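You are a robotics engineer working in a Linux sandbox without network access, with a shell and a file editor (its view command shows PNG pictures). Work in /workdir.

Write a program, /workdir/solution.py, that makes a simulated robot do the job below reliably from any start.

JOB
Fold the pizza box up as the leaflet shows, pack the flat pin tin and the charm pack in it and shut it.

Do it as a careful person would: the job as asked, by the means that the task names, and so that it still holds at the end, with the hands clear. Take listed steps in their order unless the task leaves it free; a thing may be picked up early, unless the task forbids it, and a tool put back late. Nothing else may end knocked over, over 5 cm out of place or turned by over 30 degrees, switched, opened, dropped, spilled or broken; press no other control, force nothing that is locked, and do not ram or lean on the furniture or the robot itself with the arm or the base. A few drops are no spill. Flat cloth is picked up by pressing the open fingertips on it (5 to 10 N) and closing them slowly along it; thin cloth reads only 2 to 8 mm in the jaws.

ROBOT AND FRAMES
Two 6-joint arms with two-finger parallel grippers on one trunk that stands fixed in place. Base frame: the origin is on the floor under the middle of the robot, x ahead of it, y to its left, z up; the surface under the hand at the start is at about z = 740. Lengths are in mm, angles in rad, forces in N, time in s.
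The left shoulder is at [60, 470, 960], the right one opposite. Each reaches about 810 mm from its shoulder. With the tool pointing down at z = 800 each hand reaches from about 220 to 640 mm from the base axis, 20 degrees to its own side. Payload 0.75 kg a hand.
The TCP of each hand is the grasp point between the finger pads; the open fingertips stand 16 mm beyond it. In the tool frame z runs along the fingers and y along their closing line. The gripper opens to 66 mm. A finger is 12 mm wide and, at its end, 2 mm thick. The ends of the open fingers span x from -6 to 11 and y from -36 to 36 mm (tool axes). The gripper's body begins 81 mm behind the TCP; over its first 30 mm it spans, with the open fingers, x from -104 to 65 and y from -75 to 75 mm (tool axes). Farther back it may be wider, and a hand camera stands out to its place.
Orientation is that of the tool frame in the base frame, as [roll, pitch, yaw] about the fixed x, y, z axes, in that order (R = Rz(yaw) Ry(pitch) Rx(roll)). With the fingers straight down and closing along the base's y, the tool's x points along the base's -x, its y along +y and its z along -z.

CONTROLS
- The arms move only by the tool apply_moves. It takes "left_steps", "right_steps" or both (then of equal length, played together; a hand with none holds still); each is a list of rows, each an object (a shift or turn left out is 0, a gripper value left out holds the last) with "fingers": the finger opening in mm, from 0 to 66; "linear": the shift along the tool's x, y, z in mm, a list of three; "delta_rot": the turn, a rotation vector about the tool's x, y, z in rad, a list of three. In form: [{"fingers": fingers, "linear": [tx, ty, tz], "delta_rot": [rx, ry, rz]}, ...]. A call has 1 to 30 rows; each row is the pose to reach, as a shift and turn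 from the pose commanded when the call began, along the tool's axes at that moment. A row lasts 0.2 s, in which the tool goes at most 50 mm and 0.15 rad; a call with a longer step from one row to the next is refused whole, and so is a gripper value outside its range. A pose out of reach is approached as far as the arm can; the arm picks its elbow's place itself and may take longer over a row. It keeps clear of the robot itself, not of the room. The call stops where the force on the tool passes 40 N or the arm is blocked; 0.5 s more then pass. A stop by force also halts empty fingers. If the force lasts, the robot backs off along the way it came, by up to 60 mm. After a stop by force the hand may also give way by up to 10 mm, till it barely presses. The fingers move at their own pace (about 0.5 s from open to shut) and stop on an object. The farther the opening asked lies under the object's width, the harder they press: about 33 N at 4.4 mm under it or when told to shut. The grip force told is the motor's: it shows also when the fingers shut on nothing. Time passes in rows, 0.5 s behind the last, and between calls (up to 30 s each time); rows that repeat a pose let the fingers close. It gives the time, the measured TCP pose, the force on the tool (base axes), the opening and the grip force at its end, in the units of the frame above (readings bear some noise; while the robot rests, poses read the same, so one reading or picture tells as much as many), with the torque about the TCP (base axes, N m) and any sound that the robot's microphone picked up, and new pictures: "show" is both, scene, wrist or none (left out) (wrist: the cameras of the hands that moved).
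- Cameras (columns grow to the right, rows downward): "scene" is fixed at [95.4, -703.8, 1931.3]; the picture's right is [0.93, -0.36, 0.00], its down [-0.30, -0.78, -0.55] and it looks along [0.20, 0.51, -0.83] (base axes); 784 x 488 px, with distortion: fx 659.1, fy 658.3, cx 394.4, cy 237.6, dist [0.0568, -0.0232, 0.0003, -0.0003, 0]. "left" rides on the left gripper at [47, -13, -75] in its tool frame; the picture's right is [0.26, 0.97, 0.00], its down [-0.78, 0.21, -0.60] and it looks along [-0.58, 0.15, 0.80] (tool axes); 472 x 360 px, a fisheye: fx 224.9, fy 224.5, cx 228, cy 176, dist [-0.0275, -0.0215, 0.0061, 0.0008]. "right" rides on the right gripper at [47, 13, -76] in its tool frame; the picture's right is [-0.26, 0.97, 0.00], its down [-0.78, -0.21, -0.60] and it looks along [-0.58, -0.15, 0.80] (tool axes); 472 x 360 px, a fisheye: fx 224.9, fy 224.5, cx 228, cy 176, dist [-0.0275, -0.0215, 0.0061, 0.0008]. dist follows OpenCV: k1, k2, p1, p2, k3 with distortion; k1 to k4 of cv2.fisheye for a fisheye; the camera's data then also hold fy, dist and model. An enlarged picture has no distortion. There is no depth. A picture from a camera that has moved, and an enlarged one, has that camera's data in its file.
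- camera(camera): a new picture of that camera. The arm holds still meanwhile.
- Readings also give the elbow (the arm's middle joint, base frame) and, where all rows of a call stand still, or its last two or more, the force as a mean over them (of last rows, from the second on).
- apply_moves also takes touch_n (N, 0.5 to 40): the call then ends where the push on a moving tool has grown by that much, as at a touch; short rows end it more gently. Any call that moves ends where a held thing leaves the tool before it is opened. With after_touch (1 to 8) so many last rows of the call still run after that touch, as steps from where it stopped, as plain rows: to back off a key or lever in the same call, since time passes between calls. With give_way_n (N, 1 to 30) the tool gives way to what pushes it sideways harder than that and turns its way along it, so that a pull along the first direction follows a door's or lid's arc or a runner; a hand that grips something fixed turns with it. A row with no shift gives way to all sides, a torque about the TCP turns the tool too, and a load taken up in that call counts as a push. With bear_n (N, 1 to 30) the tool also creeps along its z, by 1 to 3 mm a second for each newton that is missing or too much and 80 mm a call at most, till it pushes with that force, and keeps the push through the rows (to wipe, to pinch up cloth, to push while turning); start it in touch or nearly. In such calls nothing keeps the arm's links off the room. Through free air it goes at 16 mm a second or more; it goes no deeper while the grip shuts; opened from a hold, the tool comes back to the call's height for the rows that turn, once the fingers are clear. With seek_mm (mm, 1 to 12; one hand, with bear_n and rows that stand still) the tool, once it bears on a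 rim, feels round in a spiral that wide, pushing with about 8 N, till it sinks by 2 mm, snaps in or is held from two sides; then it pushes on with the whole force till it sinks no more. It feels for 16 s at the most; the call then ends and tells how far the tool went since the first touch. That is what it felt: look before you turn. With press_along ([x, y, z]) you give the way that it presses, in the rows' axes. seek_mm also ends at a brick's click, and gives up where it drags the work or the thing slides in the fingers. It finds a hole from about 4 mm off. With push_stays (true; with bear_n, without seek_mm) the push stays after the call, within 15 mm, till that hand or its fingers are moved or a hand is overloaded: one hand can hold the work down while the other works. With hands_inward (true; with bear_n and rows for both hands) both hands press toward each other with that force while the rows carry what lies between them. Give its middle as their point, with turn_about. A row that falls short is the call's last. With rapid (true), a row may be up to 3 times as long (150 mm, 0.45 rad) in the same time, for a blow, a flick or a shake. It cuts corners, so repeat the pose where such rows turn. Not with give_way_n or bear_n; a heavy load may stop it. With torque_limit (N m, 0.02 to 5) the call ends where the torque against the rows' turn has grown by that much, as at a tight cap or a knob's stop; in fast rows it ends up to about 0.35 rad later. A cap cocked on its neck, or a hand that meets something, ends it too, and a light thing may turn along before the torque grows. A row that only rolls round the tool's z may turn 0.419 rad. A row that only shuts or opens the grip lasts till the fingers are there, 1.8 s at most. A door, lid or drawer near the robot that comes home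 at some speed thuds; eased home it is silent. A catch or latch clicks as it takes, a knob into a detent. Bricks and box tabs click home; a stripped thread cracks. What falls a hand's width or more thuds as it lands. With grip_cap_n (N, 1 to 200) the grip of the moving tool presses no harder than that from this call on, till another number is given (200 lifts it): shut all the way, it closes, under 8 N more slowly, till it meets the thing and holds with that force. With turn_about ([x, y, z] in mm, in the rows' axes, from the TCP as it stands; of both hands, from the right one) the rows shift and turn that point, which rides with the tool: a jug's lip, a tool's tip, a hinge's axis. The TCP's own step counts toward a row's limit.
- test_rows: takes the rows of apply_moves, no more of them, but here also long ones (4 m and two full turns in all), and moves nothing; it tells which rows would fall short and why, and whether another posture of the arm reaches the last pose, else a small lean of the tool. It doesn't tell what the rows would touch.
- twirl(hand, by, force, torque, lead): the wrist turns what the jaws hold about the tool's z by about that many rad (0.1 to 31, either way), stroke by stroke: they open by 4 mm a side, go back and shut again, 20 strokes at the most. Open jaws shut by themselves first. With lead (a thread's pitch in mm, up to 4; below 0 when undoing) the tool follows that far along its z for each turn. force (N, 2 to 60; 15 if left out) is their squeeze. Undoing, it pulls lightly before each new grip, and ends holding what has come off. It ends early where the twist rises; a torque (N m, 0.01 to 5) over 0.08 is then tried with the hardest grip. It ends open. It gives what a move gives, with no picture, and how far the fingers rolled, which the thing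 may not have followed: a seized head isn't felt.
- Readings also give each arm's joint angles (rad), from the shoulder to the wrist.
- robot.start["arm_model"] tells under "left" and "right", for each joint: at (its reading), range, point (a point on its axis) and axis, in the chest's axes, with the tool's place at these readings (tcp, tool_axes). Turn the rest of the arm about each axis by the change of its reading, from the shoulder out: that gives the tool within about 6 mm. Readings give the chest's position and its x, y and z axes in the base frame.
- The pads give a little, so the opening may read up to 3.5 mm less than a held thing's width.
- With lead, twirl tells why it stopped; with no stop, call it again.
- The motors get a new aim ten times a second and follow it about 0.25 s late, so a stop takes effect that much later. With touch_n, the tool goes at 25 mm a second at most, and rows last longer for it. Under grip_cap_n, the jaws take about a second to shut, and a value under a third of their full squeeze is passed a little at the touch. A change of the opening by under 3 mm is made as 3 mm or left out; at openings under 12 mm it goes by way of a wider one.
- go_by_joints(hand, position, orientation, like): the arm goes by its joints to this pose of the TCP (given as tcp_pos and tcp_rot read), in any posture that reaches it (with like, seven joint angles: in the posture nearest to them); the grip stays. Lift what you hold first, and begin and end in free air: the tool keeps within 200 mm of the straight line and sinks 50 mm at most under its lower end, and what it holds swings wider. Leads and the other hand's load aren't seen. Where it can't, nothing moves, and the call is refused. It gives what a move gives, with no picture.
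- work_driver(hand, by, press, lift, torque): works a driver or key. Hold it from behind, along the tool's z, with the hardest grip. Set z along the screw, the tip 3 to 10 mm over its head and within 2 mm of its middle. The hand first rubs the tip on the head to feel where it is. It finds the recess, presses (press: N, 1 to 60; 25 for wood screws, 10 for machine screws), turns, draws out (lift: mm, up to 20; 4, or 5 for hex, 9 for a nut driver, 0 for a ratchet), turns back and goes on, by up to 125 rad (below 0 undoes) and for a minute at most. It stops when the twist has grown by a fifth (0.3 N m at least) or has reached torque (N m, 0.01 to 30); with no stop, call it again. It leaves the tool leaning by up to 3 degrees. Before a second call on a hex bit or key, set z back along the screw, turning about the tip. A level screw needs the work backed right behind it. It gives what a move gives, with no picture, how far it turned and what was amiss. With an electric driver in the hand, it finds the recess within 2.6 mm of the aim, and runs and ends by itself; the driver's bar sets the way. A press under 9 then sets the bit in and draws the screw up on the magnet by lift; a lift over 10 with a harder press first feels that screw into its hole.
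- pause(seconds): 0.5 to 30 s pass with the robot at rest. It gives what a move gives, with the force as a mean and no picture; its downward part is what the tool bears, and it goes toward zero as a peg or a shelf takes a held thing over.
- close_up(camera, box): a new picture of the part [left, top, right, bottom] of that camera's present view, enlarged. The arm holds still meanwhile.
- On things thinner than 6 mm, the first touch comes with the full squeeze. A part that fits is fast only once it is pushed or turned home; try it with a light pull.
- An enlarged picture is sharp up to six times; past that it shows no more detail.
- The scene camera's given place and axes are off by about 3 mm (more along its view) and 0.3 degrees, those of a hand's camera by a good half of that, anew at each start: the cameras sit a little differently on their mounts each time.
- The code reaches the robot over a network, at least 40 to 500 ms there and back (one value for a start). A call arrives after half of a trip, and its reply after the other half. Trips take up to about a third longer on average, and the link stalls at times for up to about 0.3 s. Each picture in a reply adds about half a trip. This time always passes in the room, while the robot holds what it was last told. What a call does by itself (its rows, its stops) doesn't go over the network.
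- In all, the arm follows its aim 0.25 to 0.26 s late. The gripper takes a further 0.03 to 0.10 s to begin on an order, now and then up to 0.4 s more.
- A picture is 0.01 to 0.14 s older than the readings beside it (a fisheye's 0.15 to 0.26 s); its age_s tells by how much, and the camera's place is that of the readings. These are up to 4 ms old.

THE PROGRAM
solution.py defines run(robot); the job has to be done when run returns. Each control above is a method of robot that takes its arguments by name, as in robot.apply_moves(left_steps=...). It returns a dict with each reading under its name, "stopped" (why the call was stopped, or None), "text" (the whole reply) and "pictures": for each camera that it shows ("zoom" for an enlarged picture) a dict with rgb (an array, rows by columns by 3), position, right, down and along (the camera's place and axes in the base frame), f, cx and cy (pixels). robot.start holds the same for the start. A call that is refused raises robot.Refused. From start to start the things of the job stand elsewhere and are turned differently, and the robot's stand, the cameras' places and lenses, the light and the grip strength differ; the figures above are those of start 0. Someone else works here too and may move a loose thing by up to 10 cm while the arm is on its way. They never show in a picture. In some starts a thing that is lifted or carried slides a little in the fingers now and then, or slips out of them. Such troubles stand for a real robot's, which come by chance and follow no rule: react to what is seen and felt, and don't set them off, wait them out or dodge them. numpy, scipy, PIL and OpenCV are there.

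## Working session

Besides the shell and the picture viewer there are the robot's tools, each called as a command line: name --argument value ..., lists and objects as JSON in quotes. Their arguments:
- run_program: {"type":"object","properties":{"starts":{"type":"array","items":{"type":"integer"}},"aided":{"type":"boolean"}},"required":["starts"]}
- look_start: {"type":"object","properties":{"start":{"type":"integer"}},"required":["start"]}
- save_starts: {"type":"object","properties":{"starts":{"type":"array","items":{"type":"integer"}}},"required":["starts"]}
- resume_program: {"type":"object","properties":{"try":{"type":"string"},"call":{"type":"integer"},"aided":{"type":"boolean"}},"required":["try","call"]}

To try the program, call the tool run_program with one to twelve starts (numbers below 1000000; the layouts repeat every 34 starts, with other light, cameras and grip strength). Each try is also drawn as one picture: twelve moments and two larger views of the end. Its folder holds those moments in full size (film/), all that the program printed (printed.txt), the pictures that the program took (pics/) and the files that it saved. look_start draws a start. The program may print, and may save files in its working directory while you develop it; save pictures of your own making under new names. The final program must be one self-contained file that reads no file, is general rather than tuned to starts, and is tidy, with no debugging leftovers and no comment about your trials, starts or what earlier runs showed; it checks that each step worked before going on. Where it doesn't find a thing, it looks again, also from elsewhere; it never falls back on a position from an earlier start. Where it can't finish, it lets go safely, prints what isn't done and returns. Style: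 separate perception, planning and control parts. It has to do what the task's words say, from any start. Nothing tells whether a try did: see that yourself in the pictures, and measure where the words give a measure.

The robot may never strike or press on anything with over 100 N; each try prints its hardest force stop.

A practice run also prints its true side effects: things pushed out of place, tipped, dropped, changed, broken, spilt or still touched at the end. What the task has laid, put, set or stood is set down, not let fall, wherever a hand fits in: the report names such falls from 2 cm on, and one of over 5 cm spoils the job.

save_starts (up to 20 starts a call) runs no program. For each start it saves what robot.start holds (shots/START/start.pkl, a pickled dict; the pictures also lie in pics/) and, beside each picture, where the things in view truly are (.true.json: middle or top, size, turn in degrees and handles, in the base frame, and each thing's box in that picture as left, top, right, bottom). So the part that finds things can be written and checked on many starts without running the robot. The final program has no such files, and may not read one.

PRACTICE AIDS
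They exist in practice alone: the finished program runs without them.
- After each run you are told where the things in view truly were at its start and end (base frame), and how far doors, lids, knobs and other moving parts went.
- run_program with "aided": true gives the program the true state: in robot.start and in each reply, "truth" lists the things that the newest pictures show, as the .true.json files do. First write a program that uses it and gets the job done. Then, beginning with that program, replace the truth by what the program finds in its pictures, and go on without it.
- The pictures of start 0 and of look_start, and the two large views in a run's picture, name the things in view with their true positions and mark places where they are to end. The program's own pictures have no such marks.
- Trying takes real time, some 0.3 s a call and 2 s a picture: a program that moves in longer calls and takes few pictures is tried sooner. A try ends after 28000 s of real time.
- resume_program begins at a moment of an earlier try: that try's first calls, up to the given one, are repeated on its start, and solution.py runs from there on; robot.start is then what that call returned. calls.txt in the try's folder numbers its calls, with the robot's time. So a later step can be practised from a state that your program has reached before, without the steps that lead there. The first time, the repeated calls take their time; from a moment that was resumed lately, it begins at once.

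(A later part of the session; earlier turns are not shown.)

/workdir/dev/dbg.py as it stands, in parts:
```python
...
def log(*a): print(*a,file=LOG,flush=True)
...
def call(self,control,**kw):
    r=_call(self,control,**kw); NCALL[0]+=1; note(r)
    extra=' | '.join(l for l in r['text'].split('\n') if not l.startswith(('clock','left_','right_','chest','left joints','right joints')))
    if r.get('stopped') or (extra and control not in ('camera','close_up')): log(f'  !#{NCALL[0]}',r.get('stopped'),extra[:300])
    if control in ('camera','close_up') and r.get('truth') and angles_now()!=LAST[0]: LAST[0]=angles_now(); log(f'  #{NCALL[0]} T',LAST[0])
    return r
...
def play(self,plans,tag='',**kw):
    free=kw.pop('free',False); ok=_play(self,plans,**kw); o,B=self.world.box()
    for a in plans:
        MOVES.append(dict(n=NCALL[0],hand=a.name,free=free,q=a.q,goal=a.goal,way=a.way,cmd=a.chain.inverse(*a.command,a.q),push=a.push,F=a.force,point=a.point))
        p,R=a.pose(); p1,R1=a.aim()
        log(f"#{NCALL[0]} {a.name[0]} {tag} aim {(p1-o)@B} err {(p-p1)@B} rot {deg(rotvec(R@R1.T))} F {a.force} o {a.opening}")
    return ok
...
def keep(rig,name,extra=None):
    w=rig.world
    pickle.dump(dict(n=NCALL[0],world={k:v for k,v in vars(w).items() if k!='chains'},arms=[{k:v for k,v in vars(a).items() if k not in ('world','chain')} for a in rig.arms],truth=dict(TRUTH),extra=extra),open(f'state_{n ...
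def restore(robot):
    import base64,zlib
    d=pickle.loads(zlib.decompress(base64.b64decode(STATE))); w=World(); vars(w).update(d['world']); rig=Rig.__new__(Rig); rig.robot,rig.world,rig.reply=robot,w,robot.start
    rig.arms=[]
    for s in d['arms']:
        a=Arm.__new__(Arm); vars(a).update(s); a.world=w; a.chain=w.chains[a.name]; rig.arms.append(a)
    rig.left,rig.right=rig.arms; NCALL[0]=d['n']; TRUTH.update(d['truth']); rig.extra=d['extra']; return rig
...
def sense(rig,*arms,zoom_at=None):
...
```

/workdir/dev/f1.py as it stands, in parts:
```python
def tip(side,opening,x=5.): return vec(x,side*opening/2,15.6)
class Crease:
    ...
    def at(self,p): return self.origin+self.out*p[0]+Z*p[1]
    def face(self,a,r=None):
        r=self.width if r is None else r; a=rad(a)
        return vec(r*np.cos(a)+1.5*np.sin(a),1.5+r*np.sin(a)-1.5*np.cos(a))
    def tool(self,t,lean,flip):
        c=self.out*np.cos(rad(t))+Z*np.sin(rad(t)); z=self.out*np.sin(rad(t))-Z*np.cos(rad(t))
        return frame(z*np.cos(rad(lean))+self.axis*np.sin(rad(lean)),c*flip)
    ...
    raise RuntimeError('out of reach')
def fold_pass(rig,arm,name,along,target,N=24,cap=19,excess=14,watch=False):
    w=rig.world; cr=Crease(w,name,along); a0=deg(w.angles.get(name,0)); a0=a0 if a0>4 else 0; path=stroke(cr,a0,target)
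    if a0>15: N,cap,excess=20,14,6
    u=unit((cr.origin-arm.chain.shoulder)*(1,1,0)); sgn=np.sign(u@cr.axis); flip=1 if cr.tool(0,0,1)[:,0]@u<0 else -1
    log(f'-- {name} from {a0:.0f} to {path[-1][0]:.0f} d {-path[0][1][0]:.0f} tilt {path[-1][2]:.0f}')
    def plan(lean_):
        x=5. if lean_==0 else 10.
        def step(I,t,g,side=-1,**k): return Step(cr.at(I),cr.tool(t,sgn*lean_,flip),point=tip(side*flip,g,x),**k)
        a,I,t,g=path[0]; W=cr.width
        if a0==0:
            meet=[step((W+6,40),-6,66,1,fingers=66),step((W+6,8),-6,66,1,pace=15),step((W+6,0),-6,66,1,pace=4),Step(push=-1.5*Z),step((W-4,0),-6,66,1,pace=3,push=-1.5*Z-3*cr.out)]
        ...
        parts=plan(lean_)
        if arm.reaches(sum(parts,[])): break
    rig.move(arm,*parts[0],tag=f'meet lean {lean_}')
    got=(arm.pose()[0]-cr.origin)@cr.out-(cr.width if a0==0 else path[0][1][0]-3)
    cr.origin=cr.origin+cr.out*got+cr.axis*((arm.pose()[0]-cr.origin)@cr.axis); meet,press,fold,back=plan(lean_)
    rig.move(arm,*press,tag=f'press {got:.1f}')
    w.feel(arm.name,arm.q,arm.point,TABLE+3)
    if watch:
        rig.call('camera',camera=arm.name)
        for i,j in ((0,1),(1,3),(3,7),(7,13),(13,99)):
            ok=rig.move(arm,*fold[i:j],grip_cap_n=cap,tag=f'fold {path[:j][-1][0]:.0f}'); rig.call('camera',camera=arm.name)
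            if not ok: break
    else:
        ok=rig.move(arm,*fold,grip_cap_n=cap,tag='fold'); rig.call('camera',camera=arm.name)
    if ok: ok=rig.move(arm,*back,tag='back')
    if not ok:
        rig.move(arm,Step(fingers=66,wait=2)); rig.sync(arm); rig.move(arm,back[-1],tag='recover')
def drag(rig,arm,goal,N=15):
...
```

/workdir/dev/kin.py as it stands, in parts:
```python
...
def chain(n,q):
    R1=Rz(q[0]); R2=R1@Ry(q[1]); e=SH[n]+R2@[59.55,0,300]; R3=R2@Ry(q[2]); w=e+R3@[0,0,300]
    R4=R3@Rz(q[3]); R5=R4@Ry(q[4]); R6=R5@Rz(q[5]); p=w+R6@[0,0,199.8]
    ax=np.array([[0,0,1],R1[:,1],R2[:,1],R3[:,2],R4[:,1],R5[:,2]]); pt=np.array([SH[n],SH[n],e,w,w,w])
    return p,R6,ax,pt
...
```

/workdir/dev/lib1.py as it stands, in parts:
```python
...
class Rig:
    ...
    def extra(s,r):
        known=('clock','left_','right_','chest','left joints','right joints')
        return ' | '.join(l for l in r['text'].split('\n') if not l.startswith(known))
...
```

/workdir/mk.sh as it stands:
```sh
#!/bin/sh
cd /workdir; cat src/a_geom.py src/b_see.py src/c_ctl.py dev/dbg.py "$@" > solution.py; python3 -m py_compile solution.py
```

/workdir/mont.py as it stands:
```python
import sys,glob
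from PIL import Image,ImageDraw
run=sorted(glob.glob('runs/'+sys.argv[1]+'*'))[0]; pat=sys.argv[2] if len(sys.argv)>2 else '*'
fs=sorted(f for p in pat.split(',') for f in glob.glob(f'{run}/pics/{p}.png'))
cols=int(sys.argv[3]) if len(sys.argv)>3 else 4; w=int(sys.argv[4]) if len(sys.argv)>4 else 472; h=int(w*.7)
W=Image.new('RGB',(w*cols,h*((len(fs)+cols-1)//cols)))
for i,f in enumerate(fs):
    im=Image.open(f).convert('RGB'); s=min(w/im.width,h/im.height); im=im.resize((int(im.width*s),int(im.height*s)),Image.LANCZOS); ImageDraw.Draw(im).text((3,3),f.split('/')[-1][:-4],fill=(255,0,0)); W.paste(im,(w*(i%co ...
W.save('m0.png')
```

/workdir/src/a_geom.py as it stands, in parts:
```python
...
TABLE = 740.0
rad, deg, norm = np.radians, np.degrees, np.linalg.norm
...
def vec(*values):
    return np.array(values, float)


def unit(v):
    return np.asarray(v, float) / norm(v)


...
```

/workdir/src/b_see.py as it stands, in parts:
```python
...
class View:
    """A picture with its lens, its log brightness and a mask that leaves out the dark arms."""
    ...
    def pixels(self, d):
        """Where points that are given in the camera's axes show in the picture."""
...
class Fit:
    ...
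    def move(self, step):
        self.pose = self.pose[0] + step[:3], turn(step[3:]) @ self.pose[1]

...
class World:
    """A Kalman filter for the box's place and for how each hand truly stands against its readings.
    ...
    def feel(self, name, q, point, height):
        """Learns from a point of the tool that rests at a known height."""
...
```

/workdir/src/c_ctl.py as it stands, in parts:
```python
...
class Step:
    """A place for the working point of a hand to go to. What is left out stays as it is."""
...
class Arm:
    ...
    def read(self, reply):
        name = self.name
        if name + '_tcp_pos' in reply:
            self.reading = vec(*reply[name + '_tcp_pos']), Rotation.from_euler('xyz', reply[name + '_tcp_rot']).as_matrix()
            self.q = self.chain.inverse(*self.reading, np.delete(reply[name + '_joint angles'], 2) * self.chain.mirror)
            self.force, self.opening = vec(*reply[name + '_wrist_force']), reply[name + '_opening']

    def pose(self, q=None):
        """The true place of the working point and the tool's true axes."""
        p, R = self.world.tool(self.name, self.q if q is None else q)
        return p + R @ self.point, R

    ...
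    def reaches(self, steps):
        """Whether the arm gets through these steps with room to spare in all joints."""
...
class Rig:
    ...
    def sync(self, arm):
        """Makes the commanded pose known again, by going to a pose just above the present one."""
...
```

resume_program --try "023_start22" --call 22 --aided true

```text
start 22: the program ran to its end; ended at 172 s after 60 calls; force stops 0; side effects: none; picture: runs/024_start22/film.png
truly, at the start (base frame, mm): pizza box middle [440.0, -40.0, 741.0], turned -180.0 degrees; flat pin tin middle [493.0, 300.0, 756.0], turned -125.0 degrees; pizza box inside top [440.0, -42.0, 743.0], turned -180.0 degrees; charm pack middle [574.0, 252.0, 756.0], turned -116.0 degrees; pizza box inner wall middle [440.0, 136.0, 741.0], turned to 0.0 degrees (shut 90.0, open 0.0); notions board middle [533.0, 276.0, 744.0], turned -121.0 degrees; pizza box wall top middle [440.0, 109.0, 741.0], turned to -0.0 degrees (shut 90.0, open 0.0); pizza box right side middle [324.0, -40.0, 741.0], turned to 0.0 degrees (shut 90.0, open 0.0); pizza box right back ear middle [324.0, -161.0, 741.0], turned to 0.0 degrees (shut 90.0, open 0.0); pizza box front wall middle [440.0, 81.0, 741.0], turned to -0.0 degrees (shut 90.0, open 0.0); pizza box back wall middle [440.0, -162.0, 741.0], turned to -0.0 degrees (shut 90.0, open 0.0); pizza box right front ear middle [324.0, 82.0, 741.0], turned to -0.0 degrees (shut 90.0, open 0.0); pizza box left front ear middle [556.0, 82.0, 741.0], turned to -0.0 degrees (shut 90.0, open 0.0); pizza box right lid wing middle [334.0, -281.0, 741.0], turned to 0.0 degrees (shut 90.0, open 0.0); pizza box lid middle [440.0, -278.0, 741.0], turned to 0.0 degrees (shut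 90.0, open 0.0); pizza box left side middle [556.0, -40.0, 741.0], turned to 0.0 degrees (shut 90.0, open 0.0)
truly, at the end (base frame, mm): pizza box middle [414.0, -92.0, 742.0], turned 180.0 degrees; flat pin tin middle [493.0, 300.0, 756.0], turned -125.0 degrees; pizza box inside top [414.0, -93.0, 743.0], turned 180.0 degrees; charm pack middle [574.0, 252.0, 756.0], turned -116.0 degrees; pizza box right side middle [307.0, -91.0, 761.0], turned to 51.5 degrees (shut 90.0, open 0.0); pizza box right back ear middle [307.0, -212.0, 761.0], turned to 0.0 degrees (shut 90.0, open 0.0); pizza box back wall middle [413.0, -213.0, 741.0], turned to -0.0 degrees (shut 90.0, open 0.0); pizza box right front ear middle [308.0, 31.0, 761.0], turned to 0.1 degrees (shut 90.0, open 0.0); pizza box right lid wing middle [307.0, -332.0, 742.0], turned to 0.3 degrees (shut 90.0, open 0.0); pizza box front wall middle [414.0, 30.0, 742.0], turned to 0.1 degrees (shut 90.0, open 0.0); pizza box lid middle [413.0, -329.0, 741.0], turned to 0.0 degrees (shut 90.0, open 0.0); pizza box wall top middle [415.0, 57.0, 742.0], turned to 0.0 degrees (shut 90.0, open 0.0); pizza box left side middle [530.0, -92.0, 743.0], turned to 3.6 degrees (shut 90.0, open 0.0); pizza box left back ear middle [529.0, -213.0, 743.0], turned to 0.2 degrees (shut 90.0, open 0.0); pizza box inner wall middle [415.0, 85.0, 742.0], turned to -0.0 degrees (shut 90.0, open 0.0); pizza box left front ear middle [530.0, 30.0, 743.0], turned to 0.2 degrees (shut 90.0, open 0.0)
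truly, parts that move: pizza box inner wall turns from 90 (shut) to 0 (open) degrees: 0 at the start, 0 to 0 on the way, -0 at the end; pizza box wall top turns from 90 (shut) to 0 (open) degrees: -0 at the start, -0 to -0 on the way, 0 at the end; pizza box right side turns from 90 (shut) to 0 (open) degrees: 0 at the start, 0 to 99.9 on the way, 51.5 at the end; pizza box right back ear turns from 90 (shut) to 0 (open) degrees: 0 at the start, 0 to 0.1 on the way, 0 at the end; pizza box front wall turns from 90 (shut) to 0 (open) degrees: -0 at the start, -0 to 0.2 on the way, 0.1 at the end; pizza box back wall turns from 90 (shut) to 0 (open) degrees: -0 at the start, -0 to 0.1 on the way, -0 at the end; pizza box right front ear turns from 90 (shut) to 0 (open) degrees: -0 at the start, -0 to 0.1 on the way, 0.1 at the end; pizza box left front ear turns from 90 (shut) to 0 (open) degrees: -0 at the start, -0 to 0.3 on the way, 0.2 at the end
```

```bash
cd /workdir && cat runs/024*/log.txt | cut -c1-170
```

```text
-- side+ from 0 to 65 d 16 tilt 48
#23 r meet lean 10 aim [137. -50.   0.] err [0.3 0.3 1.5] rot [ 0.3 -0.1 -0.1] F [22.9 11.5 -3.7] o 66.0
#24 r press -3.7 aim [ 71.3 -49.7   3. ] err [ 1.  -0.8  1. ] rot [-0.6 -0.9  0.6] F [ 9.7  6.8 18.6] o 65.0
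  #25 T [408.0, -89.0, 741.0] -180.0 0 
#26 r fold 0 aim [ 71.3 -49.7   3. ] err [ 2.5 -1.6  0.1] rot [-0.6 -0.8  0.6] F [13.5  8.4 14.3] o 56.9
  #27 T [406.0, -89.0, 741.0] -180.0 0 
#28 r fold 6 aim [ 71.3 -49.7   3. ] err [ 2.5 -1.7 -0.3] rot [-0.4 -0.5  0.6] F [16.1  9.9 14.1] o 56.5
  #29 T [406.0, -89.0, 741.0] -180.0 0 left side=5.3
#30 r fold 18 aim [ 71.3 -49.7   3. ] err [ 0.  -2.  -0.8] rot [-0.2 -0.   0.1] F [13.5  7.8 12.6] o 51.0
  #31 T [406.0, -89.0, 741.0] 180.0 0 
#32 r fold 35 aim [ 71.3 -49.7   3. ] err [ 0.3 -1.8 -1.8] rot [-0.1  0.4 -0.2] F [14.9 10.6  8.9] o 49.6
  #33 T [405.0, -90.0, 741.0] 180.0 0 
#34 r fold 65 aim [ 71.3 -49.7   3. ] err [ 0.4 -1.8 -2.8] rot [ 0.5  0.7 -0.6] F [ 6.4  2.2 20.9] o 43.2
  #35 T [403.0, -91.0, 741.0] 180.0 0 
#36 r back aim [ 74.8 -49.7  63. ] err [1.2 0.7 1.2] rot [ 0.2 -0.1 -0.2] F [17.5 11.  -2.7] o 66.0
  #37 T [400.0, -90.0, 742.0] -180.0 0 
-- side+ from 0 to 65 d 16 tilt 48
#39 r meet lean 5 aim [137. -50.   0.] err [-1.3  1.   0.8] rot [ 0.1  0.1 -0.1] F [ 5.2  1.7 -2.8] o 66.0
#40 r press -5.3 aim [ 69.7 -49.    3. ] err [0.2 0.3 0.3] rot [-0.6 -0.7  0.3] F [ 3.4  2.8 16.5] o 64.6
#41 r fold aim [ 69.7 -49.    3. ] err [-1.  -0.8 -3.7] rot [ 0.2  0.4 -0.4] F [ 7.4  4.2 17.8] o 40.4
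  #42 T [388.0, -92.0, 741.0] -179.0 0 left side=4.3
#43 r back aim [ 73.2 -49.   63. ] err [0.5 0.4 1.2] rot [ 0.3 -0.   0.3] F [16.3 11.8 -2.4] o 66.0
  #44 T [386.0, -92.0, 742.0] -179.0 0 left side=4.3
-- side+ from 4 to 61 d 14 tilt 46
#46 r meet lean 0 aim [ 73. -50.   7.] err [ 0.4 -0.3  1.5] rot [ 0.2  0.1 -0. ] F [17.9 14.2 -6. ] o 66.0
#47 r press -1.6 aim [ 73.3 -50.3   3. ] err [-0.5  0.3  0.2] rot [ 0.2 -0.1  0. ] F [ 1.9  1.1 23.9] o 66.0
#48 r fold aim [ 76.3 -50.3   3. ] err [-1.2  0.6 -2.7] rot [ 0.5  0.8 -0.2] F [ 6.4  5.2 19.3] o 41.2
  #49 T [384.0, -93.0, 741.0] -179.0 0 left side=3.4
#50 r back aim [ 77.4 -50.3  63. ] err [ 0.6 -0.1  1.1] rot [ 0.2 -0.1 -0.1] F [15.8 12.4 -2.7] o 65.8
  #51 T [380.0, -95.0, 742.0] -178.0 0 left side=3.4
== state side+ at call 52
-- side- from 0 to 65 d 16 tilt 48
#53 r meet lean 0 aim [-137.  -50.    0.] err [-4.9 -1.2  0.8] rot [-0.8  0.4  0.7] F [-12.   -9.6   8.4] o 66.0
#54 r press 0.9 aim [-75.9 -51.2   3. ] err [ 1.6 -0.5  0.8] rot [ 0.   0.3 -0.3] F [-2.7 -9.7 23.3] o 65.0
  #55 T [381.0, -95.0, 742.0] -179.0 0 left side=3.4
#56 r fold 0 aim [-75.9 -51.2   3. ] err [-0.1 -0.5 -0.3] rot [ 0.   0.3 -0.3] F [-5.8 -8.9 23.4] o 60.3
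  #57 T [381.0, -94.0, 741.0] -179.0 0 right side=1.0 left side=3.4
#58 r fold 6 aim [-75.9 -51.2   3. ] err [-0.3 -0.2 -0.3] rot [ 0.1 -0.1 -0.2] F [-6.5 -8.3 20.8] o 60.1
  #59 T [381.0, -94.0, 741.0] -179.0 0 right side=6.4 left side=3.4
#60 r fold 18 aim [-75.9 -51.2   3. ] err [-0.8 -0.4 -0.7] rot [-0.   0.1 -0.1] F [-8.8 -8.3 21.3] o 57.8
  #61 T [381.0, -94.0, 741.0] -179.0 0 right side=16.5 left side=3.4
#62 r fold 35 aim [-75.9 -51.2   3. ] err [-2.7 -0.3 -1.7] rot [-0.3  0.2  0.3] F [-11.3 -10.   21.2] o 54.1
  #63 T [381.0, -94.0, 741.0] -179.0 0 right side=31.5 left side=3.4
#64 r fold 65 aim [-75.9 -51.2   3. ] err [-3.8 -1.  -5.2] rot [-0.6 -0.1  0.8] F [-16.1 -10.2  19.6] o 42.3
  #65 T [383.0, -94.0, 741.0] -178.0 0 right side=15.0 left side=3.5
#66 r back aim [-79.4 -51.2  63. ] err [ 0.5 -0.7  0.6] rot [ 0.1 -0.2  0.1] F [-1.9 -1.5 -6.5] o 66.0
  #67 T [392.0, -94.0, 742.0] -179.0 0 right side=15.0 left side=3.5
-- side- from 15 to 74 d 15 tilt 46
#69 r meet lean 0 aim [-71.7 -50.    7. ] err [-0.7 -0.9 -0.9] rot [-0.4  0.1  0.2] F [-8.6 -9.1  2.9] o 66.0
#70 r press -1.3 aim [-72.5 -50.9   3. ] err [ 0.8 -0.2 -0.3] rot [-0.1 -0.2  0.2] F [ 0.2  1.9 25.6] o 65.8
#71 r fold aim [-75.4 -50.9   3. ] err [-3.8 -1.7 -2.3] rot [-0.3  0.4  1.1] F [-18.4 -14.4  23.8] o 43.5
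  #72 T [401.0, -94.0, 741.0] -179.0 0 right side=63.9 left side=3.6
#73 r back aim [-75.5 -50.9  63. ] err [-0.5 -0.5  0.2] rot [-0.1  0.  -0. ] F [-1.6 -1.3 -7. ] o 66.0
  #74 T [408.0, -93.0, 742.0] 180.0 0 right side=30.4 left side=3.6
-- side- from 30 to 98 d 20 tilt 47
#76 r meet lean 0 aim [-67. -50.   7.] err [-0.7 -0.9 -1.2] rot [-0.1  0.2 -0. ] F [ -8.5 -10.4   3.3] o 66.0
#77 r press -1.3 aim [-67.7 -51.    3. ] err [ 1.  -0.9 -0.2] rot [-0.  -0.2  0.2] F [ 2.2  2.6 21.7] o 65.7
#78 r fold aim [-70.7 -51.    3. ] err [-1.1 -1.6 -1.5] rot [-0.4 -0.4  0.5] F [-16.3 -13.7  19.6] o 37.4
  #79 T [409.0, -93.0, 741.0] 180.0 0 right side=99.9 left side=3.6
#80 r back aim [-69.2 -51.   63. ] err [-0.1  0.1 -0.1] rot [ 0.  -0.   0.4] F [-0.3 -2.3 -6.9] o 66.0
  #81 T [414.0, -92.0, 742.0] 180.0 0 right side=51.5 left side=3.6
== state side- at call 82
```

```bash
cd /workdir && cat >> dev/dbg.py <<'E'
def tipzoom(rig,arm,point,w=80):
    place,axes=World.MOUNTS[arm.name]; v=View.__new__(View); v.data=dict(model='fisheye',f=224.9,fy=224.5,cx=228,cy=176,dist=[-0.0275,-0.0215,0.0061,0.0008])
    u,v=v.pixels((point-place)@axes); return rig.call('close_up',camera=arm.name,box=[int(u-w/2),int(v-w*.31),int(u+w/2),int(v+w*.31)])
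E
python3 - <<'E'
s=open('/workdir/dev/f1.py').read()
s=s.replace('''        rig.call('camera',camera=arm.name)
        for i,j in ((0,1),(1,3),(3,7),(7,13),(13,99)):
            ok=rig.move(arm,*fold[i:j],grip_cap_n=cap,tag=f'fold {path[:j][-1][0]:.0f}'); rig.call('camera',camera=arm.name)
''','''        tipzoom(rig,arm,tip(flip,62))
        for i,j in ((0,1),(1,3),(3,5),(5,7),(7,10)):
            ok=rig.move(arm,*fold[i:j],grip_cap_n=cap,tag=f'fold {path[:j][-1][0]:.0f}'); tipzoom(rig,arm,tip(flip,62)); log('   grasp',rig.reply.get(arm.name+'_grasp_force'))
''').replace("    else:\n        ok=rig.move(arm,*fold,","        ok=False\n    else:\n        ok=rig.move(arm,*fold,")
open('/workdir/dev/f1.py','w').write(s)
E
cat > dev/e13.py <<'E'
def run(robot):
    rig=restore(robot); L,R=rig.arms; w=rig.world
    for name,al,cap in (('side+',-50,19),('wing+',-240,14),('wing-',-240,24)):
        fold_pass(rig,R,name,al,133,watch=True,cap=cap); sense(rig)
E
./mk.sh dev/state.py dev/f1.py dev/e13.py
```

```text
(no output)
```

resume_program --try "023_start22" --call 22 --aided true

```text
start 22: the program ran to its end; ended at 101 s after 43 calls; force stops 1, the hardest at 44 N; side effects: none; picture: runs/025_start22/film.png
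truly, at the start (base frame, mm): pizza box middle [440.0, -40.0, 741.0], turned -180.0 degrees; flat pin tin middle [493.0, 300.0, 756.0], turned -125.0 degrees; pizza box inside top [440.0, -42.0, 743.0], turned -180.0 degrees; charm pack middle [574.0, 252.0, 756.0], turned -116.0 degrees; pizza box inner wall middle [440.0, 136.0, 741.0], turned to 0.0 degrees (shut 90.0, open 0.0); notions board middle [533.0, 276.0, 744.0], turned -121.0 degrees; pizza box wall top middle [440.0, 109.0, 741.0], turned to -0.0 degrees (shut 90.0, open 0.0); pizza box right side middle [324.0, -40.0, 741.0], turned to 0.0 degrees (shut 90.0, open 0.0); pizza box right back ear middle [324.0, -161.0, 741.0], turned to 0.0 degrees (shut 90.0, open 0.0); pizza box front wall middle [440.0, 81.0, 741.0], turned to -0.0 degrees (shut 90.0, open 0.0); pizza box back wall middle [440.0, -162.0, 741.0], turned to -0.0 degrees (shut 90.0, open 0.0); pizza box right front ear middle [324.0, 82.0, 741.0], turned to -0.0 degrees (shut 90.0, open 0.0); pizza box left front ear middle [556.0, 82.0, 741.0], turned to -0.0 degrees (shut 90.0, open 0.0); pizza box right lid wing middle [334.0, -281.0, 741.0], turned to 0.0 degrees (shut 90.0, open 0.0); pizza box lid middle [440.0, -278.0, 741.0], turned to 0.0 degrees (shut 90.0, open 0.0); pizza box left side middle [556.0, -40.0, 741.0], turned to 0.0 degrees (shut 90.0, open 0.0)
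truly, at the end (base frame, mm): pizza box middle [395.0, -92.0, 742.0], turned 179.0 degrees; flat pin tin middle [493.0, 300.0, 756.0], turned -125.0 degrees; pizza box inside top [395.0, -93.0, 743.0], turned 179.0 degrees; charm pack middle [574.0, 252.0, 756.0], turned -116.0 degrees; pizza box right lid wing middle [286.0, -331.0, 742.0], turned to 0.2 degrees (shut 90.0, open 0.0); pizza box lid middle [392.0, -329.0, 741.0], turned to 0.0 degrees (shut 90.0, open 0.0); pizza box right back ear middle [278.0, -211.0, 742.0], turned to 0.0 degrees (shut 90.0, open 0.0); pizza box lid flap middle [391.0, -441.0, 742.0], turned to 0.0 degrees (shut 90.0, open 0.0); pizza box back wall middle [394.0, -213.0, 742.0], turned to -0.0 degrees (shut 90.0, open 0.0); pizza box left lid wing middle [498.0, -334.0, 744.0], turned to 7.4 degrees (shut 90.0, open 0.0); pizza box right side middle [279.0, -90.0, 742.0], turned to 0.0 degrees (shut 90.0, open 0.0); pizza box left back ear middle [509.0, -214.0, 743.0], turned to 0.1 degrees (shut 90.0, open 0.0); notions board middle [533.0, 276.0, 744.0], turned -121.0 degrees; pizza box inner wall middle [397.0, 85.0, 742.0], turned to 0.0 degrees (shut 90.0, open 0.0); pizza box left side middle [511.0, -93.0, 743.0], turned to 2.7 degrees (shut 90.0, open 0.0); pizza box wall top middle [397.0, 57.0, 742.0], turned to 0.0 degrees (shut 90.0, open 0.0)
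truly, parts that move: pizza box inner wall turns from 90 (shut) to 0 (open) degrees: 0 at the start, 0 to 0 on the way, 0 at the end; pizza box wall top turns from 90 (shut) to 0 (open) degrees: -0 at the start, -0 to -0 on the way, 0 at the end; pizza box right side turns from 90 (shut) to 0 (open) degrees: 0 at the start, 0 to 0 on the way, 0 at the end; pizza box right back ear turns from 90 (shut) to 0 (open) degrees: 0 at the start, 0 to 0 on the way, 0 at the end; pizza box front wall turns from 90 (shut) to 0 (open) degrees: -0 at the start, -0 to 0.1 on the way, 0.1 at the end; pizza box back wall turns from 90 (shut) to 0 (open) degrees: -0 at the start, -0.1 to -0 on the way, -0 at the end; pizza box right front ear turns from 90 (shut) to 0 (open) degrees: -0 at the start, -0 to 0.1 on the way, 0.1 at the end; pizza box left front ear turns from 90 (shut) to 0 (open) degrees: -0 at the start, -0 to -0 on the way, 0 at the end
```

```bash
cd /workdir && cat runs/025*/log.txt | cut -c1-150 | grep -v grasp; python3 mont.py 025 '*_zoom' 6 330
```

```text
-- side+ from 0 to 65 d 16 tilt 48
#23 r meet lean 10 aim [137. -50.   0.] err [0.5 0.2 1.6] rot [ 0.3 -0.1 -0.1] F [22.4 12.7 -3. ] o 66.0
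#24 r press -3.5 aim [ 71.5 -49.8   3. ] err [ 0.8 -0.7  1. ] rot [-0.5 -0.8  0.6] F [ 9.3  6.8 18.9] o 64.8
  #25 T [408.0, -89.0, 741.0] -180.0 0 
#26 r fold 0 aim [ 71.5 -49.8   3. ] err [ 2.4 -1.4  0.2] rot [-0.4 -0.8  0.5] F [14.4  8.7 14.2] o 56.9
  #27 T [407.0, -89.0, 741.0] -180.0 0 left side=0.6
#28 r fold 6 aim [ 71.5 -49.8   3. ] err [ 2.4 -1.5 -0.2] rot [-0.3 -0.4  0.5] F [15.1  8.2 13.2] o 56.5
  #29 T [407.0, -89.0, 741.0] -180.0 0 left side=5.6
#30 r fold 12 aim [ 71.5 -49.8   3. ] err [ 2.4 -1.3  0. ] rot [-0.2 -0.6  0.5] F [17.4  8.9 13.3] o 56.2
  #31 T [407.0, -89.0, 741.0] -180.0 0 left side=11.1
#32 r fold 18 aim [ 71.5 -49.8   3. ] err [ 2.6 -1.4 -0.4] rot [-0.1 -0.3  0.4] F [16.8 11.1 11.7] o 55.9
  #33 T [407.0, -89.0, 741.0] -180.0 0 left side=16.0
#34 r fold 27 aim [ 71.5 -49.8   3. ] err [ 0.3 -1.6 -1.6] rot [ 0.   0.2 -0.1] F [13.4  8.6 10.5] o 50.4
  #35 T [406.0, -89.0, 741.0] 180.0 0 left side=2.7
#36 r  aim [ 71.5 -49.8   3. ] err [ 1.9 -2.1  0.5] rot [ 0.  -0.3  0.1] F [ 8.2  3.7 11.8] o 64.2
#38 r recover aim [ 75.  -49.8  63. ] err [ 0.3 -0.3  1.3] rot [-0.1 -0.4  0.2] F [-2.2  0.4 -7.1] o 66.0
  #39 T [397.0, -93.0, 742.0] 180.0 0 left side=2.7
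-- wing+ from 0 to 77 d 25 tilt 46
#40 r meet lean 0 aim [ 124. -240.    0.] err [ 1.3 -0.7  0.8] rot [-0.2 -0.  -0.1] F [16.5  4.3 -3.3] o 66.0
#41 r press -2.7 aim [  59.3 -240.7    3. ] err [0.6 0.2 0.8] rot [-0.1 -0.6 -0.1] F [ 2.4  0.4 19.9] o 64.0
  #42 T [396.0, -92.0, 742.0] 179.0 0 left side=2.7
#43 r fold 0 aim [  59.3 -240.7    3. ] err [ 0.3 -0.  -0. ] rot [-0.1 -0.2 -0. ] F [10.6  4.7 15.1] o 61.9
#45 r fold 6 aim [  59.3 -240.7    3. ] err [ 0.5  0.1 -0.3] rot [-0.1  0.1  0. ] F [11.   2.8 13.8] o 61.8
  #46 T [396.0, -92.0, 742.0] 179.0 0 left side=2.7 left lid wing=5.5
#47 r fold 12 aim [  59.3 -240.7    3. ] err [ 0.7 -0.1 -0.5] rot [-0.  -0.1  0. ] F [12.8  2.5 13.8] o 61.3
  #48 T [396.0, -92.0, 742.0] 179.0 0 left side=2.7 left lid wing=11.6
#49 r fold 18 aim [  59.3 -240.7    3. ] err [ 0.6 -0.  -0.6] rot [ 0.  -0.1 -0.1] F [12.6  3.4 13.4] o 60.9
  #50 T [396.0, -92.0, 742.0] 179.0 0 left side=2.7 left lid wing=17.0
#51 r fold 27 aim [  59.3 -240.7    3. ] err [ 0.8  0.3 -0.3] rot [ 0.   0.2 -0. ] F [13.7  3.2 11.9] o 60.1
  #52 T [396.0, -92.0, 742.0] 179.0 0 left side=2.7 left lid wing=25.0
#53 r  aim [  59.3 -240.7    3. ] err [1.9 0.1 0.1] rot [ 0.3 -0.4  0.1] F [14.9  4.5 10.8] o 64.2
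#55 r recover aim [  61.5 -240.7   63. ] err [0.3 0.9 0.5] rot [ 0.1 -0.2 -0.1] F [-2.  -0.4 -7. ] o 66.0
  #56 T [392.0, -94.0, 742.0] 178.0 0 left side=2.7 left lid wing=7.4
-- wing- from 0 to 77 d 25 tilt 46
#57 r meet lean 0 aim [-124. -240.    0.] err [ 0.3 -0.5 -0.1] rot [-0.   0.3  0. ] F [-6.1 -3.   4.5] o 66.0
#58 r press -4.3 aim [ -57.7 -240.6    3. ] err [-0.1 -0.3  0.1] rot [ 0.   0.2 -0. ] F [-1.9 -2.6 27.4] o 65.4
  #59 T [394.0, -93.0, 742.0] 179.0 0 left side=2.7 left lid wing=7.4
  !#60 stopped in row 2 (right hand): the force on the tool passed its limit at 44 N (the readings are from after the stop); the commanded pose is now
#60 r fold 0 aim [ -59.9 -240.8    2.6] err [0. 0. 0.] rot [0. 0. 0.] F [ 2.   0.7 -3.9] o 65.0
  #61 T [395.0, -92.0, 742.0] 179.0 0 left side=2.7 left lid wing=7.4
  !#62 None stops so far: 1, the hardest at 44 N
#62 r  aim [ -59.9 -240.8    2.6] err [1.1 0.  0.1] rot [ 0.  -0.4 -0.3] F [ 1.2  0.9 -4.3] o 65.5
  !#63 None stops so far: 1, the hardest at 44 N
  !#64 None stops so far: 1, the hardest at 44 N
#64 r recover aim [ -59.9 -240.6   63. ] err [-0.4 -0.7 -0.5] rot [ 0.1 -0.2  0. ] F [-1.6 -0.6 -7.6] o 65.8
```

View /workdir/m0.png

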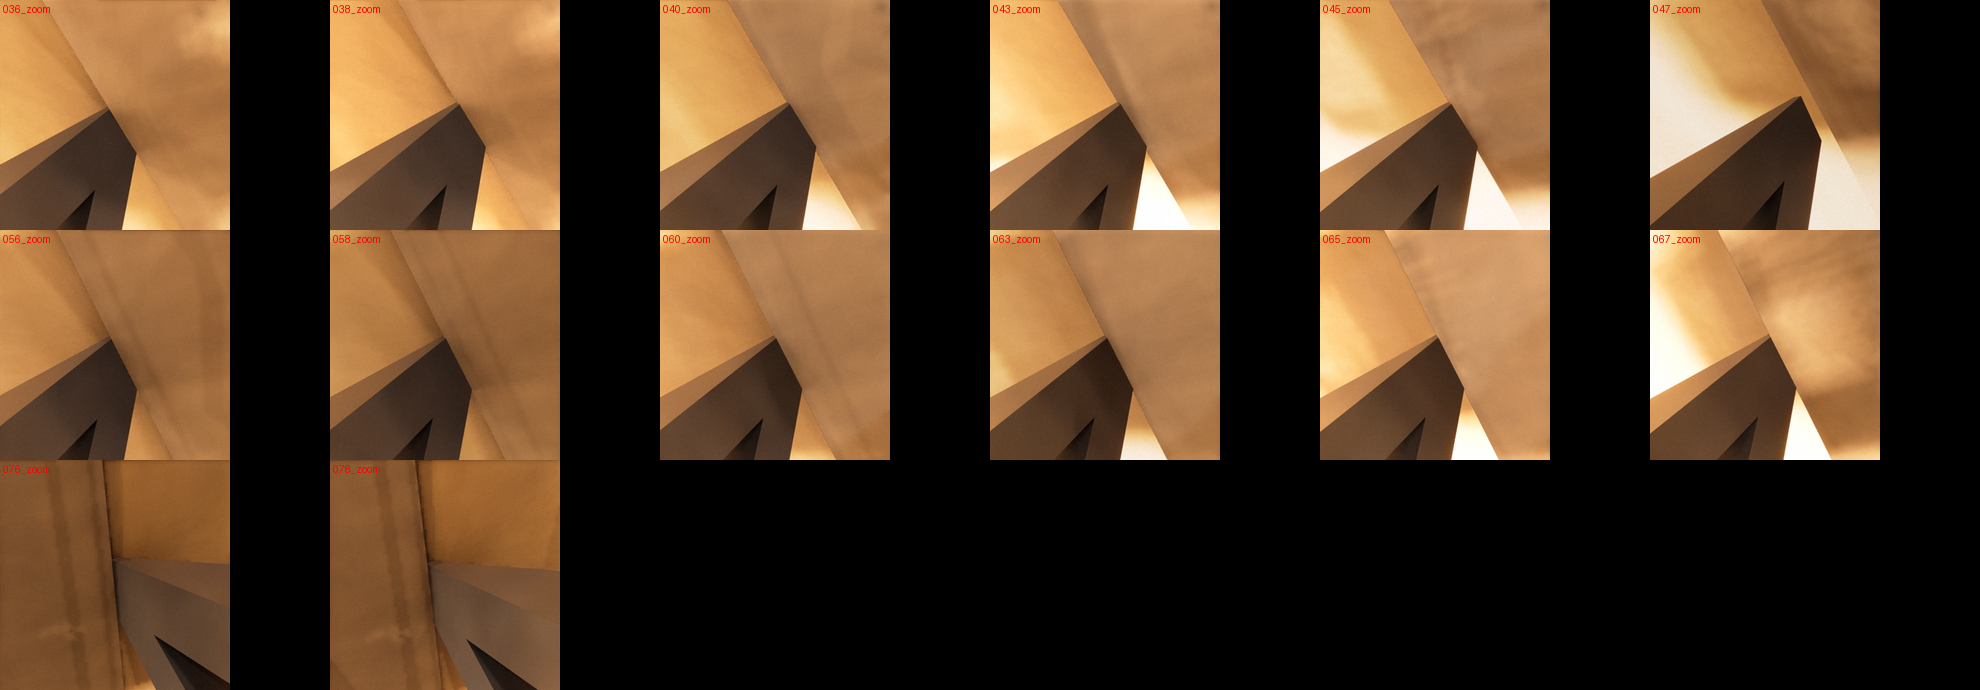

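```bash
cd /workdir && python3 - <<'E'
s=open('/workdir/dev/f1.py').read()
s=s.replace("N=24,cap=19,excess=14","N=22,cap=13,excess=8").replace("N,cap,excess=20,14,6","N,cap,excess=20,13,6")
s=s.replace("rig.move(arm,Step(fingers=66,wait=2)); rig.sync(arm); rig.move(arm,back[-1],tag='recover')","rig.sync(arm); rig.move(arm,Step(fingers=66,wait=2),back[-1],tag='recover')")
open('/workdir/dev/f1.py','w').write(s)
s=open('/workdir/dev/dbg.py').read()
s=s.replace("'left joints','right joints')","'left joints','right joints','stops so far')")
open('/workdir/dev/dbg.py','w').write(s)
E
cat > dev/e13.py <<'E'
def run(robot):
    rig=restore(robot); L,R=rig.arms; w=rig.world
    for name,al,cap in (('side+',-50,13),('side-',-50,13),('flap',0,13),('wing+',-240,13),('wing-',-240,11)):
        fold_pass(rig,R,name,al,133,cap=cap); sense(rig,R)
    keep(rig,'first')
E
./mk.sh dev/state.py dev/f1.py dev/e13.py
```

```text
(no output)
```

resume_program --try "023_start22" --call 22 --aided true

```text
start 22: the program ran to its end; ended at 150 s after 39 calls; force stops 0; side effects: none; picture: runs/026_start22/film.png
truly, at the start (base frame, mm): pizza box middle [440.0, -40.0, 741.0], turned -180.0 degrees; flat pin tin middle [493.0, 300.0, 756.0], turned -125.0 degrees; pizza box inside top [440.0, -42.0, 743.0], turned -180.0 degrees; charm pack middle [574.0, 252.0, 756.0], turned -116.0 degrees; pizza box inner wall middle [440.0, 136.0, 741.0], turned to 0.0 degrees (shut 90.0, open 0.0); notions board middle [533.0, 276.0, 744.0], turned -121.0 degrees; pizza box wall top middle [440.0, 109.0, 741.0], turned to -0.0 degrees (shut 90.0, open 0.0); pizza box right side middle [324.0, -40.0, 741.0], turned to 0.0 degrees (shut 90.0, open 0.0); pizza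 box right back ear middle [324.0, -161.0, 741.0], turned to 0.0 degrees (shut 90.0, open 0.0); pizza box front wall middle [440.0, 81.0, 741.0], turned to -0.0 degrees (shut 90.0, open 0.0); pizza box back wall middle [440.0, -162.0, 741.0], turned to -0.0 degrees (shut 90.0, open 0.0); pizza box right front ear middle [324.0, 82.0, 741.0], turned to -0.0 degrees (shut 90.0, open 0.0); pizza box left front ear middle [556.0, 82.0, 741.0], turned to -0.0 degrees (shut 90.0, open 0.0); pizza box right lid wing middle [334.0, -281.0, 741.0], turned to 0.0 degrees (shut 90.0, open 0.0); pizza box lid middle [440.0, -278.0, 741.0], turned to 0.0 degrees (shut 90.0, open 0.0); pizza box left side middle [556.0, -40.0, 741.0], turned to 0.0 degrees (shut 90.0, open 0.0)
truly, at the end (base frame, mm): pizza box middle [405.0, -88.0, 742.0], turned -179.0 degrees; flat pin tin middle [493.0, 300.0, 756.0], turned -125.0 degrees; pizza box inside top [405.0, -90.0, 743.0], turned -179.0 degrees; charm pack middle [574.0, 252.0, 756.0], turned -116.0 degrees; pizza box right lid wing middle [303.0, -330.0, 742.0], turned to 0.1 degrees (shut 90.0, open 0.0); pizza box lid middle [409.0, -325.0, 741.0], turned to 0.0 degrees (shut 90.0, open 0.0); pizza box right back ear middle [293.0, -210.0, 750.0], turned to 0.0 degrees (shut 90.0, open 0.0); pizza box lid flap middle [410.0, -437.0, 742.0], turned to 0.1 degrees (shut 90.0, open 0.0); pizza box back wall middle [407.0, -209.0, 742.0], turned to -0.0 degrees (shut 90.0, open 0.0); pizza box left lid wing middle [515.0, -327.0, 742.0], turned to 0.1 degrees (shut 90.0, open 0.0); pizza box right side middle [291.0, -89.0, 750.0], turned to 20.8 degrees (shut 90.0, open 0.0); pizza box left back ear middle [523.0, -207.0, 745.0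], turned to 0.1 degrees (shut 90.0, open 0.0); notions board middle [533.0, 276.0, 744.0], turned -121.0 degrees; pizza box inner wall middle [403.0, 89.0, 742.0], turned to -0.0 degrees (shut 90.0, open 0.0); pizza box left side middle [521.0, -86.0, 745.0], turned to 7.4 degrees (shut 90.0, open 0.0); pizza box wall top middle [403.0, 61.0, 742.0], turned to -0.0 degrees (shut 90.0, open 0.0)
truly, parts that move: pizza box inner wall turns from 90 (shut) to 0 (open) degrees: 0 at the start, 0 to 0 on the way, -0 at the end; pizza box wall top turns from 90 (shut) to 0 (open) degrees: -0 at the start, -0 to -0 on the way, -0 at the end; pizza box right side turns from 90 (shut) to 0 (open) degrees: 0 at the start, 0 to 20.8 on the way, 20.8 at the end; pizza box right back ear turns from 90 (shut) to 0 (open) degrees: 0 at the start, 0 to 0 on the way, 0 at the end; pizza box front wall turns from 90 (shut) to 0 (open) degrees: -0 at the start, -0 to 0.1 on the way, 0.1 at the end; pizza box back wall turns from 90 (shut) to 0 (open) degrees: -0 at the start, -0.1 to 0.1 on the way, -0 at the end; pizza box right front ear turns from 90 (shut) to 0 (open) degrees: -0 at the start, -0 to -0 on the way, 0 at the end; pizza box left front ear turns from 90 (shut) to 0 (open) degrees: -0 at the start, -0 to -0 on the way, 0 at the end
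```

```bash
cd /workdir && cat runs/026*/log.txt | cut -c1-150
```

```text
-- side+ from 0 to 65 d 16 tilt 48
#23 r meet lean 10 aim [137. -50.   0.] err [-0.1  0.5  1.6] rot [0.2 0.2 0.2] F [22.7 13.  -3. ] o 66.0
#24 r press -4.1 aim [ 70.9 -49.5   3. ] err [ 0.6 -0.5  1.1] rot [-0.6 -0.7  0.5] F [-6.2 -3.  18.3] o 64.6
#25 r fold aim [ 70.9 -49.5   3. ] err [ 0.5 -0.6 -1.2] rot [ 0.5  0.3 -0.4] F [ 8.4  5.5 17.3] o 47.2
  #26 T [406.0, -90.0, 741.0] 180.0 0 left side=7.4
#27 r back aim [ 74.3 -49.5  63. ] err [1.  0.7 1.8] rot [ 0.1 -0.  -0. ] F [16.5 11.2 -2.4] o 65.8
  #28 T [404.0, -89.0, 742.0] -180.0 0 left side=7.4
-- side- from 0 to 65 d 16 tilt 48
#30 r meet lean 0 aim [-137.  -50.    0.] err [-5.2  0.2  0.7] rot [-0.4  0.6  0.7] F [-14.7 -11.6  10.6] o 66.0
#31 r press 1.2 aim [-76.2 -49.8   3. ] err [ 1.  -0.5  1. ] rot [ 0.1  0.3 -0.1] F [-2.2 -7.8 21.4] o 65.2
  !#32 stopped in row 26 (right hand): the held thing left the tool; the commanded pose is now the measured one stopped in row 26 (right hand): the he
#32 r fold aim [-78.2 -51.2   0.8] err [0. 0. 0.] rot [0. 0. 0.] F [7.  5.1 4.3] o 48.4
  #33 T [407.0, -89.0, 741.0] -180.0 0 right side=20.8 left side=7.4
#35 r recover aim [-79.7 -49.8  63. ] err [-0.2  0.7 -0.2] rot [0.3 0.3 0.2] F [ 8.8 10.3 -4.3] o 65.8
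  #36 T [409.0, -90.0, 742.0] -180.0 0 right side=20.8 left side=7.4
-- flap from 0 to 77 d 26 tilt 46
#38 r meet lean 0 aim [  -0.  -365.2   -0. ] err [-1.  -9.4  0.2] rot [-0.2  0.1 -1.3] F [ -4.8 -13.9  12.4] o 66.0
#39 r press 5.4 aim [  -1.  -308.6    3. ] err [-0.   1.2 -0. ] rot [-0.5 -0.2  0.1] F [ 3.7  3.4 25.9] o 64.8
#41 r fold aim [  -1.  -308.6    3. ] err [-0.  -1.6 -1.4] rot [ 0.3 -0.  -0.5] F [-6.6 -6.4 19.5] o 44.9
  #42 T [409.0, -91.0, 742.0] -180.0 0 right side=20.8 left side=7.4
#43 r back aim [  -1.  -310.8   63. ] err [-1.   0.3 -0.9] rot [-0.  -0.1 -0.1] F [-2.2 -1.4 -6.4] o 65.8
  #44 T [408.0, -88.0, 742.0] -180.0 0 right side=20.8 left side=7.4
-- wing+ from 0 to 77 d 25 tilt 46
#46 r meet lean 0 aim [ 124. -240.   -0.] err [ 0.3 -0.3  0.5] rot [-0.   0.  -0.1] F [17.4  3.7 -3.3] o 66.0
#47 r press -3.7 aim [  58.2 -240.3    3. ] err [1.1 0.  0.3] rot [-0.2 -0.7 -0. ] F [-5.  -1.6 16. ] o 64.3
#49 r fold aim [  58.3 -240.3    3. ] err [0.  0.9 0.2] rot [ 0.3  0.3 -0.1] F [ 9.5  2.5 17.7] o 45.1
  #50 T [405.0, -87.0, 742.0] 179.0 0 right side=20.8 left side=7.4
#51 r back aim [  60.4 -240.3   63. ] err [ 0.2 -0.7  0.8] rot [ 0.2  0.1 -0. ] F [13.1  4.3 -3.2] o 66.0
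  #52 T [403.0, -89.0, 742.0] -180.0 0 right side=20.8 left side=7.4
-- wing- from 0 to 77 d 25 tilt 46
#54 r meet lean 0 aim [-124. -240.   -0.] err [ 1.2 -0.1 -0.1] rot [ 0.  -0.2 -0.1] F [-9.4 -4.3  3.4] o 66.0
#55 r press -5.1 aim [ -56.9 -240.1    3. ] err [-0.3 -0.3  0.2] rot [-0.   0.1  0.1] F [-2.1 -2.  25.9] o 65.5
#57 r fold aim [ -56.9 -240.1    3. ] err [-0.1 -1.  -2.5] rot [ 0.  -0.4  0.3] F [-12.7  -4.3  18.4] o 44.7
  #58 T [404.0, -88.0, 742.0] -179.0 0 right side=20.8 left side=7.4
#59 r back aim [ -59.  -240.1   63. ] err [-0.4 -0.9 -0.3] rot [ 0.2 -0.1  0.1] F [-2.7 -0.4 -8.8] o 65.5
  #60 T [405.0, -88.0, 742.0] -179.0 0 right side=20.8 left side=7.4
== state first at call 61
```

```bash
cd /workdir && cat > dev/f2.py <<'E'
def first_pass(rig,arm,name,along,N=24,cap=16,gap=2.5,marks=(15,30,45),bias=.5,pace=3,lean0=0):
    w=rig.world; cr=Crease(w,name,along); W=cr.width
    u=unit((cr.origin-arm.chain.shoulder)*(1,1,0)); sgn=np.sign(u@cr.axis); flip=1 if cr.tool(0,0,1)[:,0]@u<0 else -1
    I=vec(W+gap-66,3); log(f'-- {name} cap {cap} N {N}')
    def plan(lean_):
        x=5. if lean_==0 else 10.
        def step(I,t,g,side=-1,**k): return Step(cr.at(I),cr.tool(t,sgn*lean_,flip),point=tip(side*flip,g,x),**k)
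        def roll(a,**k):
            v=cr.face(a)-I; return step(I,deg(np.arctan2(v[1],v[0]))-bias,norm(v),**k)
        t=-2.6-bias
        return [step(I+(0,40),t,66,fingers=66),step(I+(0,8),t,66,pace=15,wait=1)],[step(I,t,66,pace=4),Step(push=-N*Z)],roll
    for lean_ in range(lean0,50,5):
        a,b,roll=plan(lean_)
        if arm.reaches(a+b): break
    rig.move(arm,*a,tag=f'hover {lean_}'); rig.move(arm,*b,tag='press'); w.feel(arm.name,arm.q,arm.point,TABLE+3)
    ok=rig.move(arm,roll(0,fingers=42,wait=6),grip_cap_n=cap,tag='squeeze'); log('  grasp',rig.reply[arm.name+'_grasp_force']); last=0
    for m in marks:
        ok=ok and rig.move(arm,*[roll(a) for a in np.arange(last+pace,m+.1,pace)],tag=f'roll {m}'); last=m; rig.call('camera',camera=arm.name)
    if ok: rig.move(arm,*[roll(a,push=-6*Z) for a in np.arange(last,.5*(last-18),-6)],Step(push=0*Z),Step(fingers=66,wait=2))
    rig.sync(arm); rig.move(arm,Step(arm.pose()[0]+50*Z,fingers=66))
E
cat > dev/e13.py <<'E'
def run(robot):
    rig=restore(robot); L,R=rig.arms; w=rig.world
    for name,al,cap in (('side+',-50,15),('side-',-50,15),('flap',0,15),('wing+',-240,15),('wing-',-240,20)):
        first_pass(rig,R,name,al,cap=cap); sense(rig,R)
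    keep(rig,'first')
E
python3 - <<'E'
s=open('/workdir/dev/dbg.py').read()
s=s.replace("    for a in plans:\n        MOVES","    for a in plans if tag else ():\n        MOVES").replace("r.get('stopped'),extra[:300])","(r.get('stopped') or extra)[:150])")
open('/workdir/dev/dbg.py','w').write(s)
E
./mk.sh dev/state.py dev/f1.py dev/f2.py dev/e13.py
```

```text
(no output)
```

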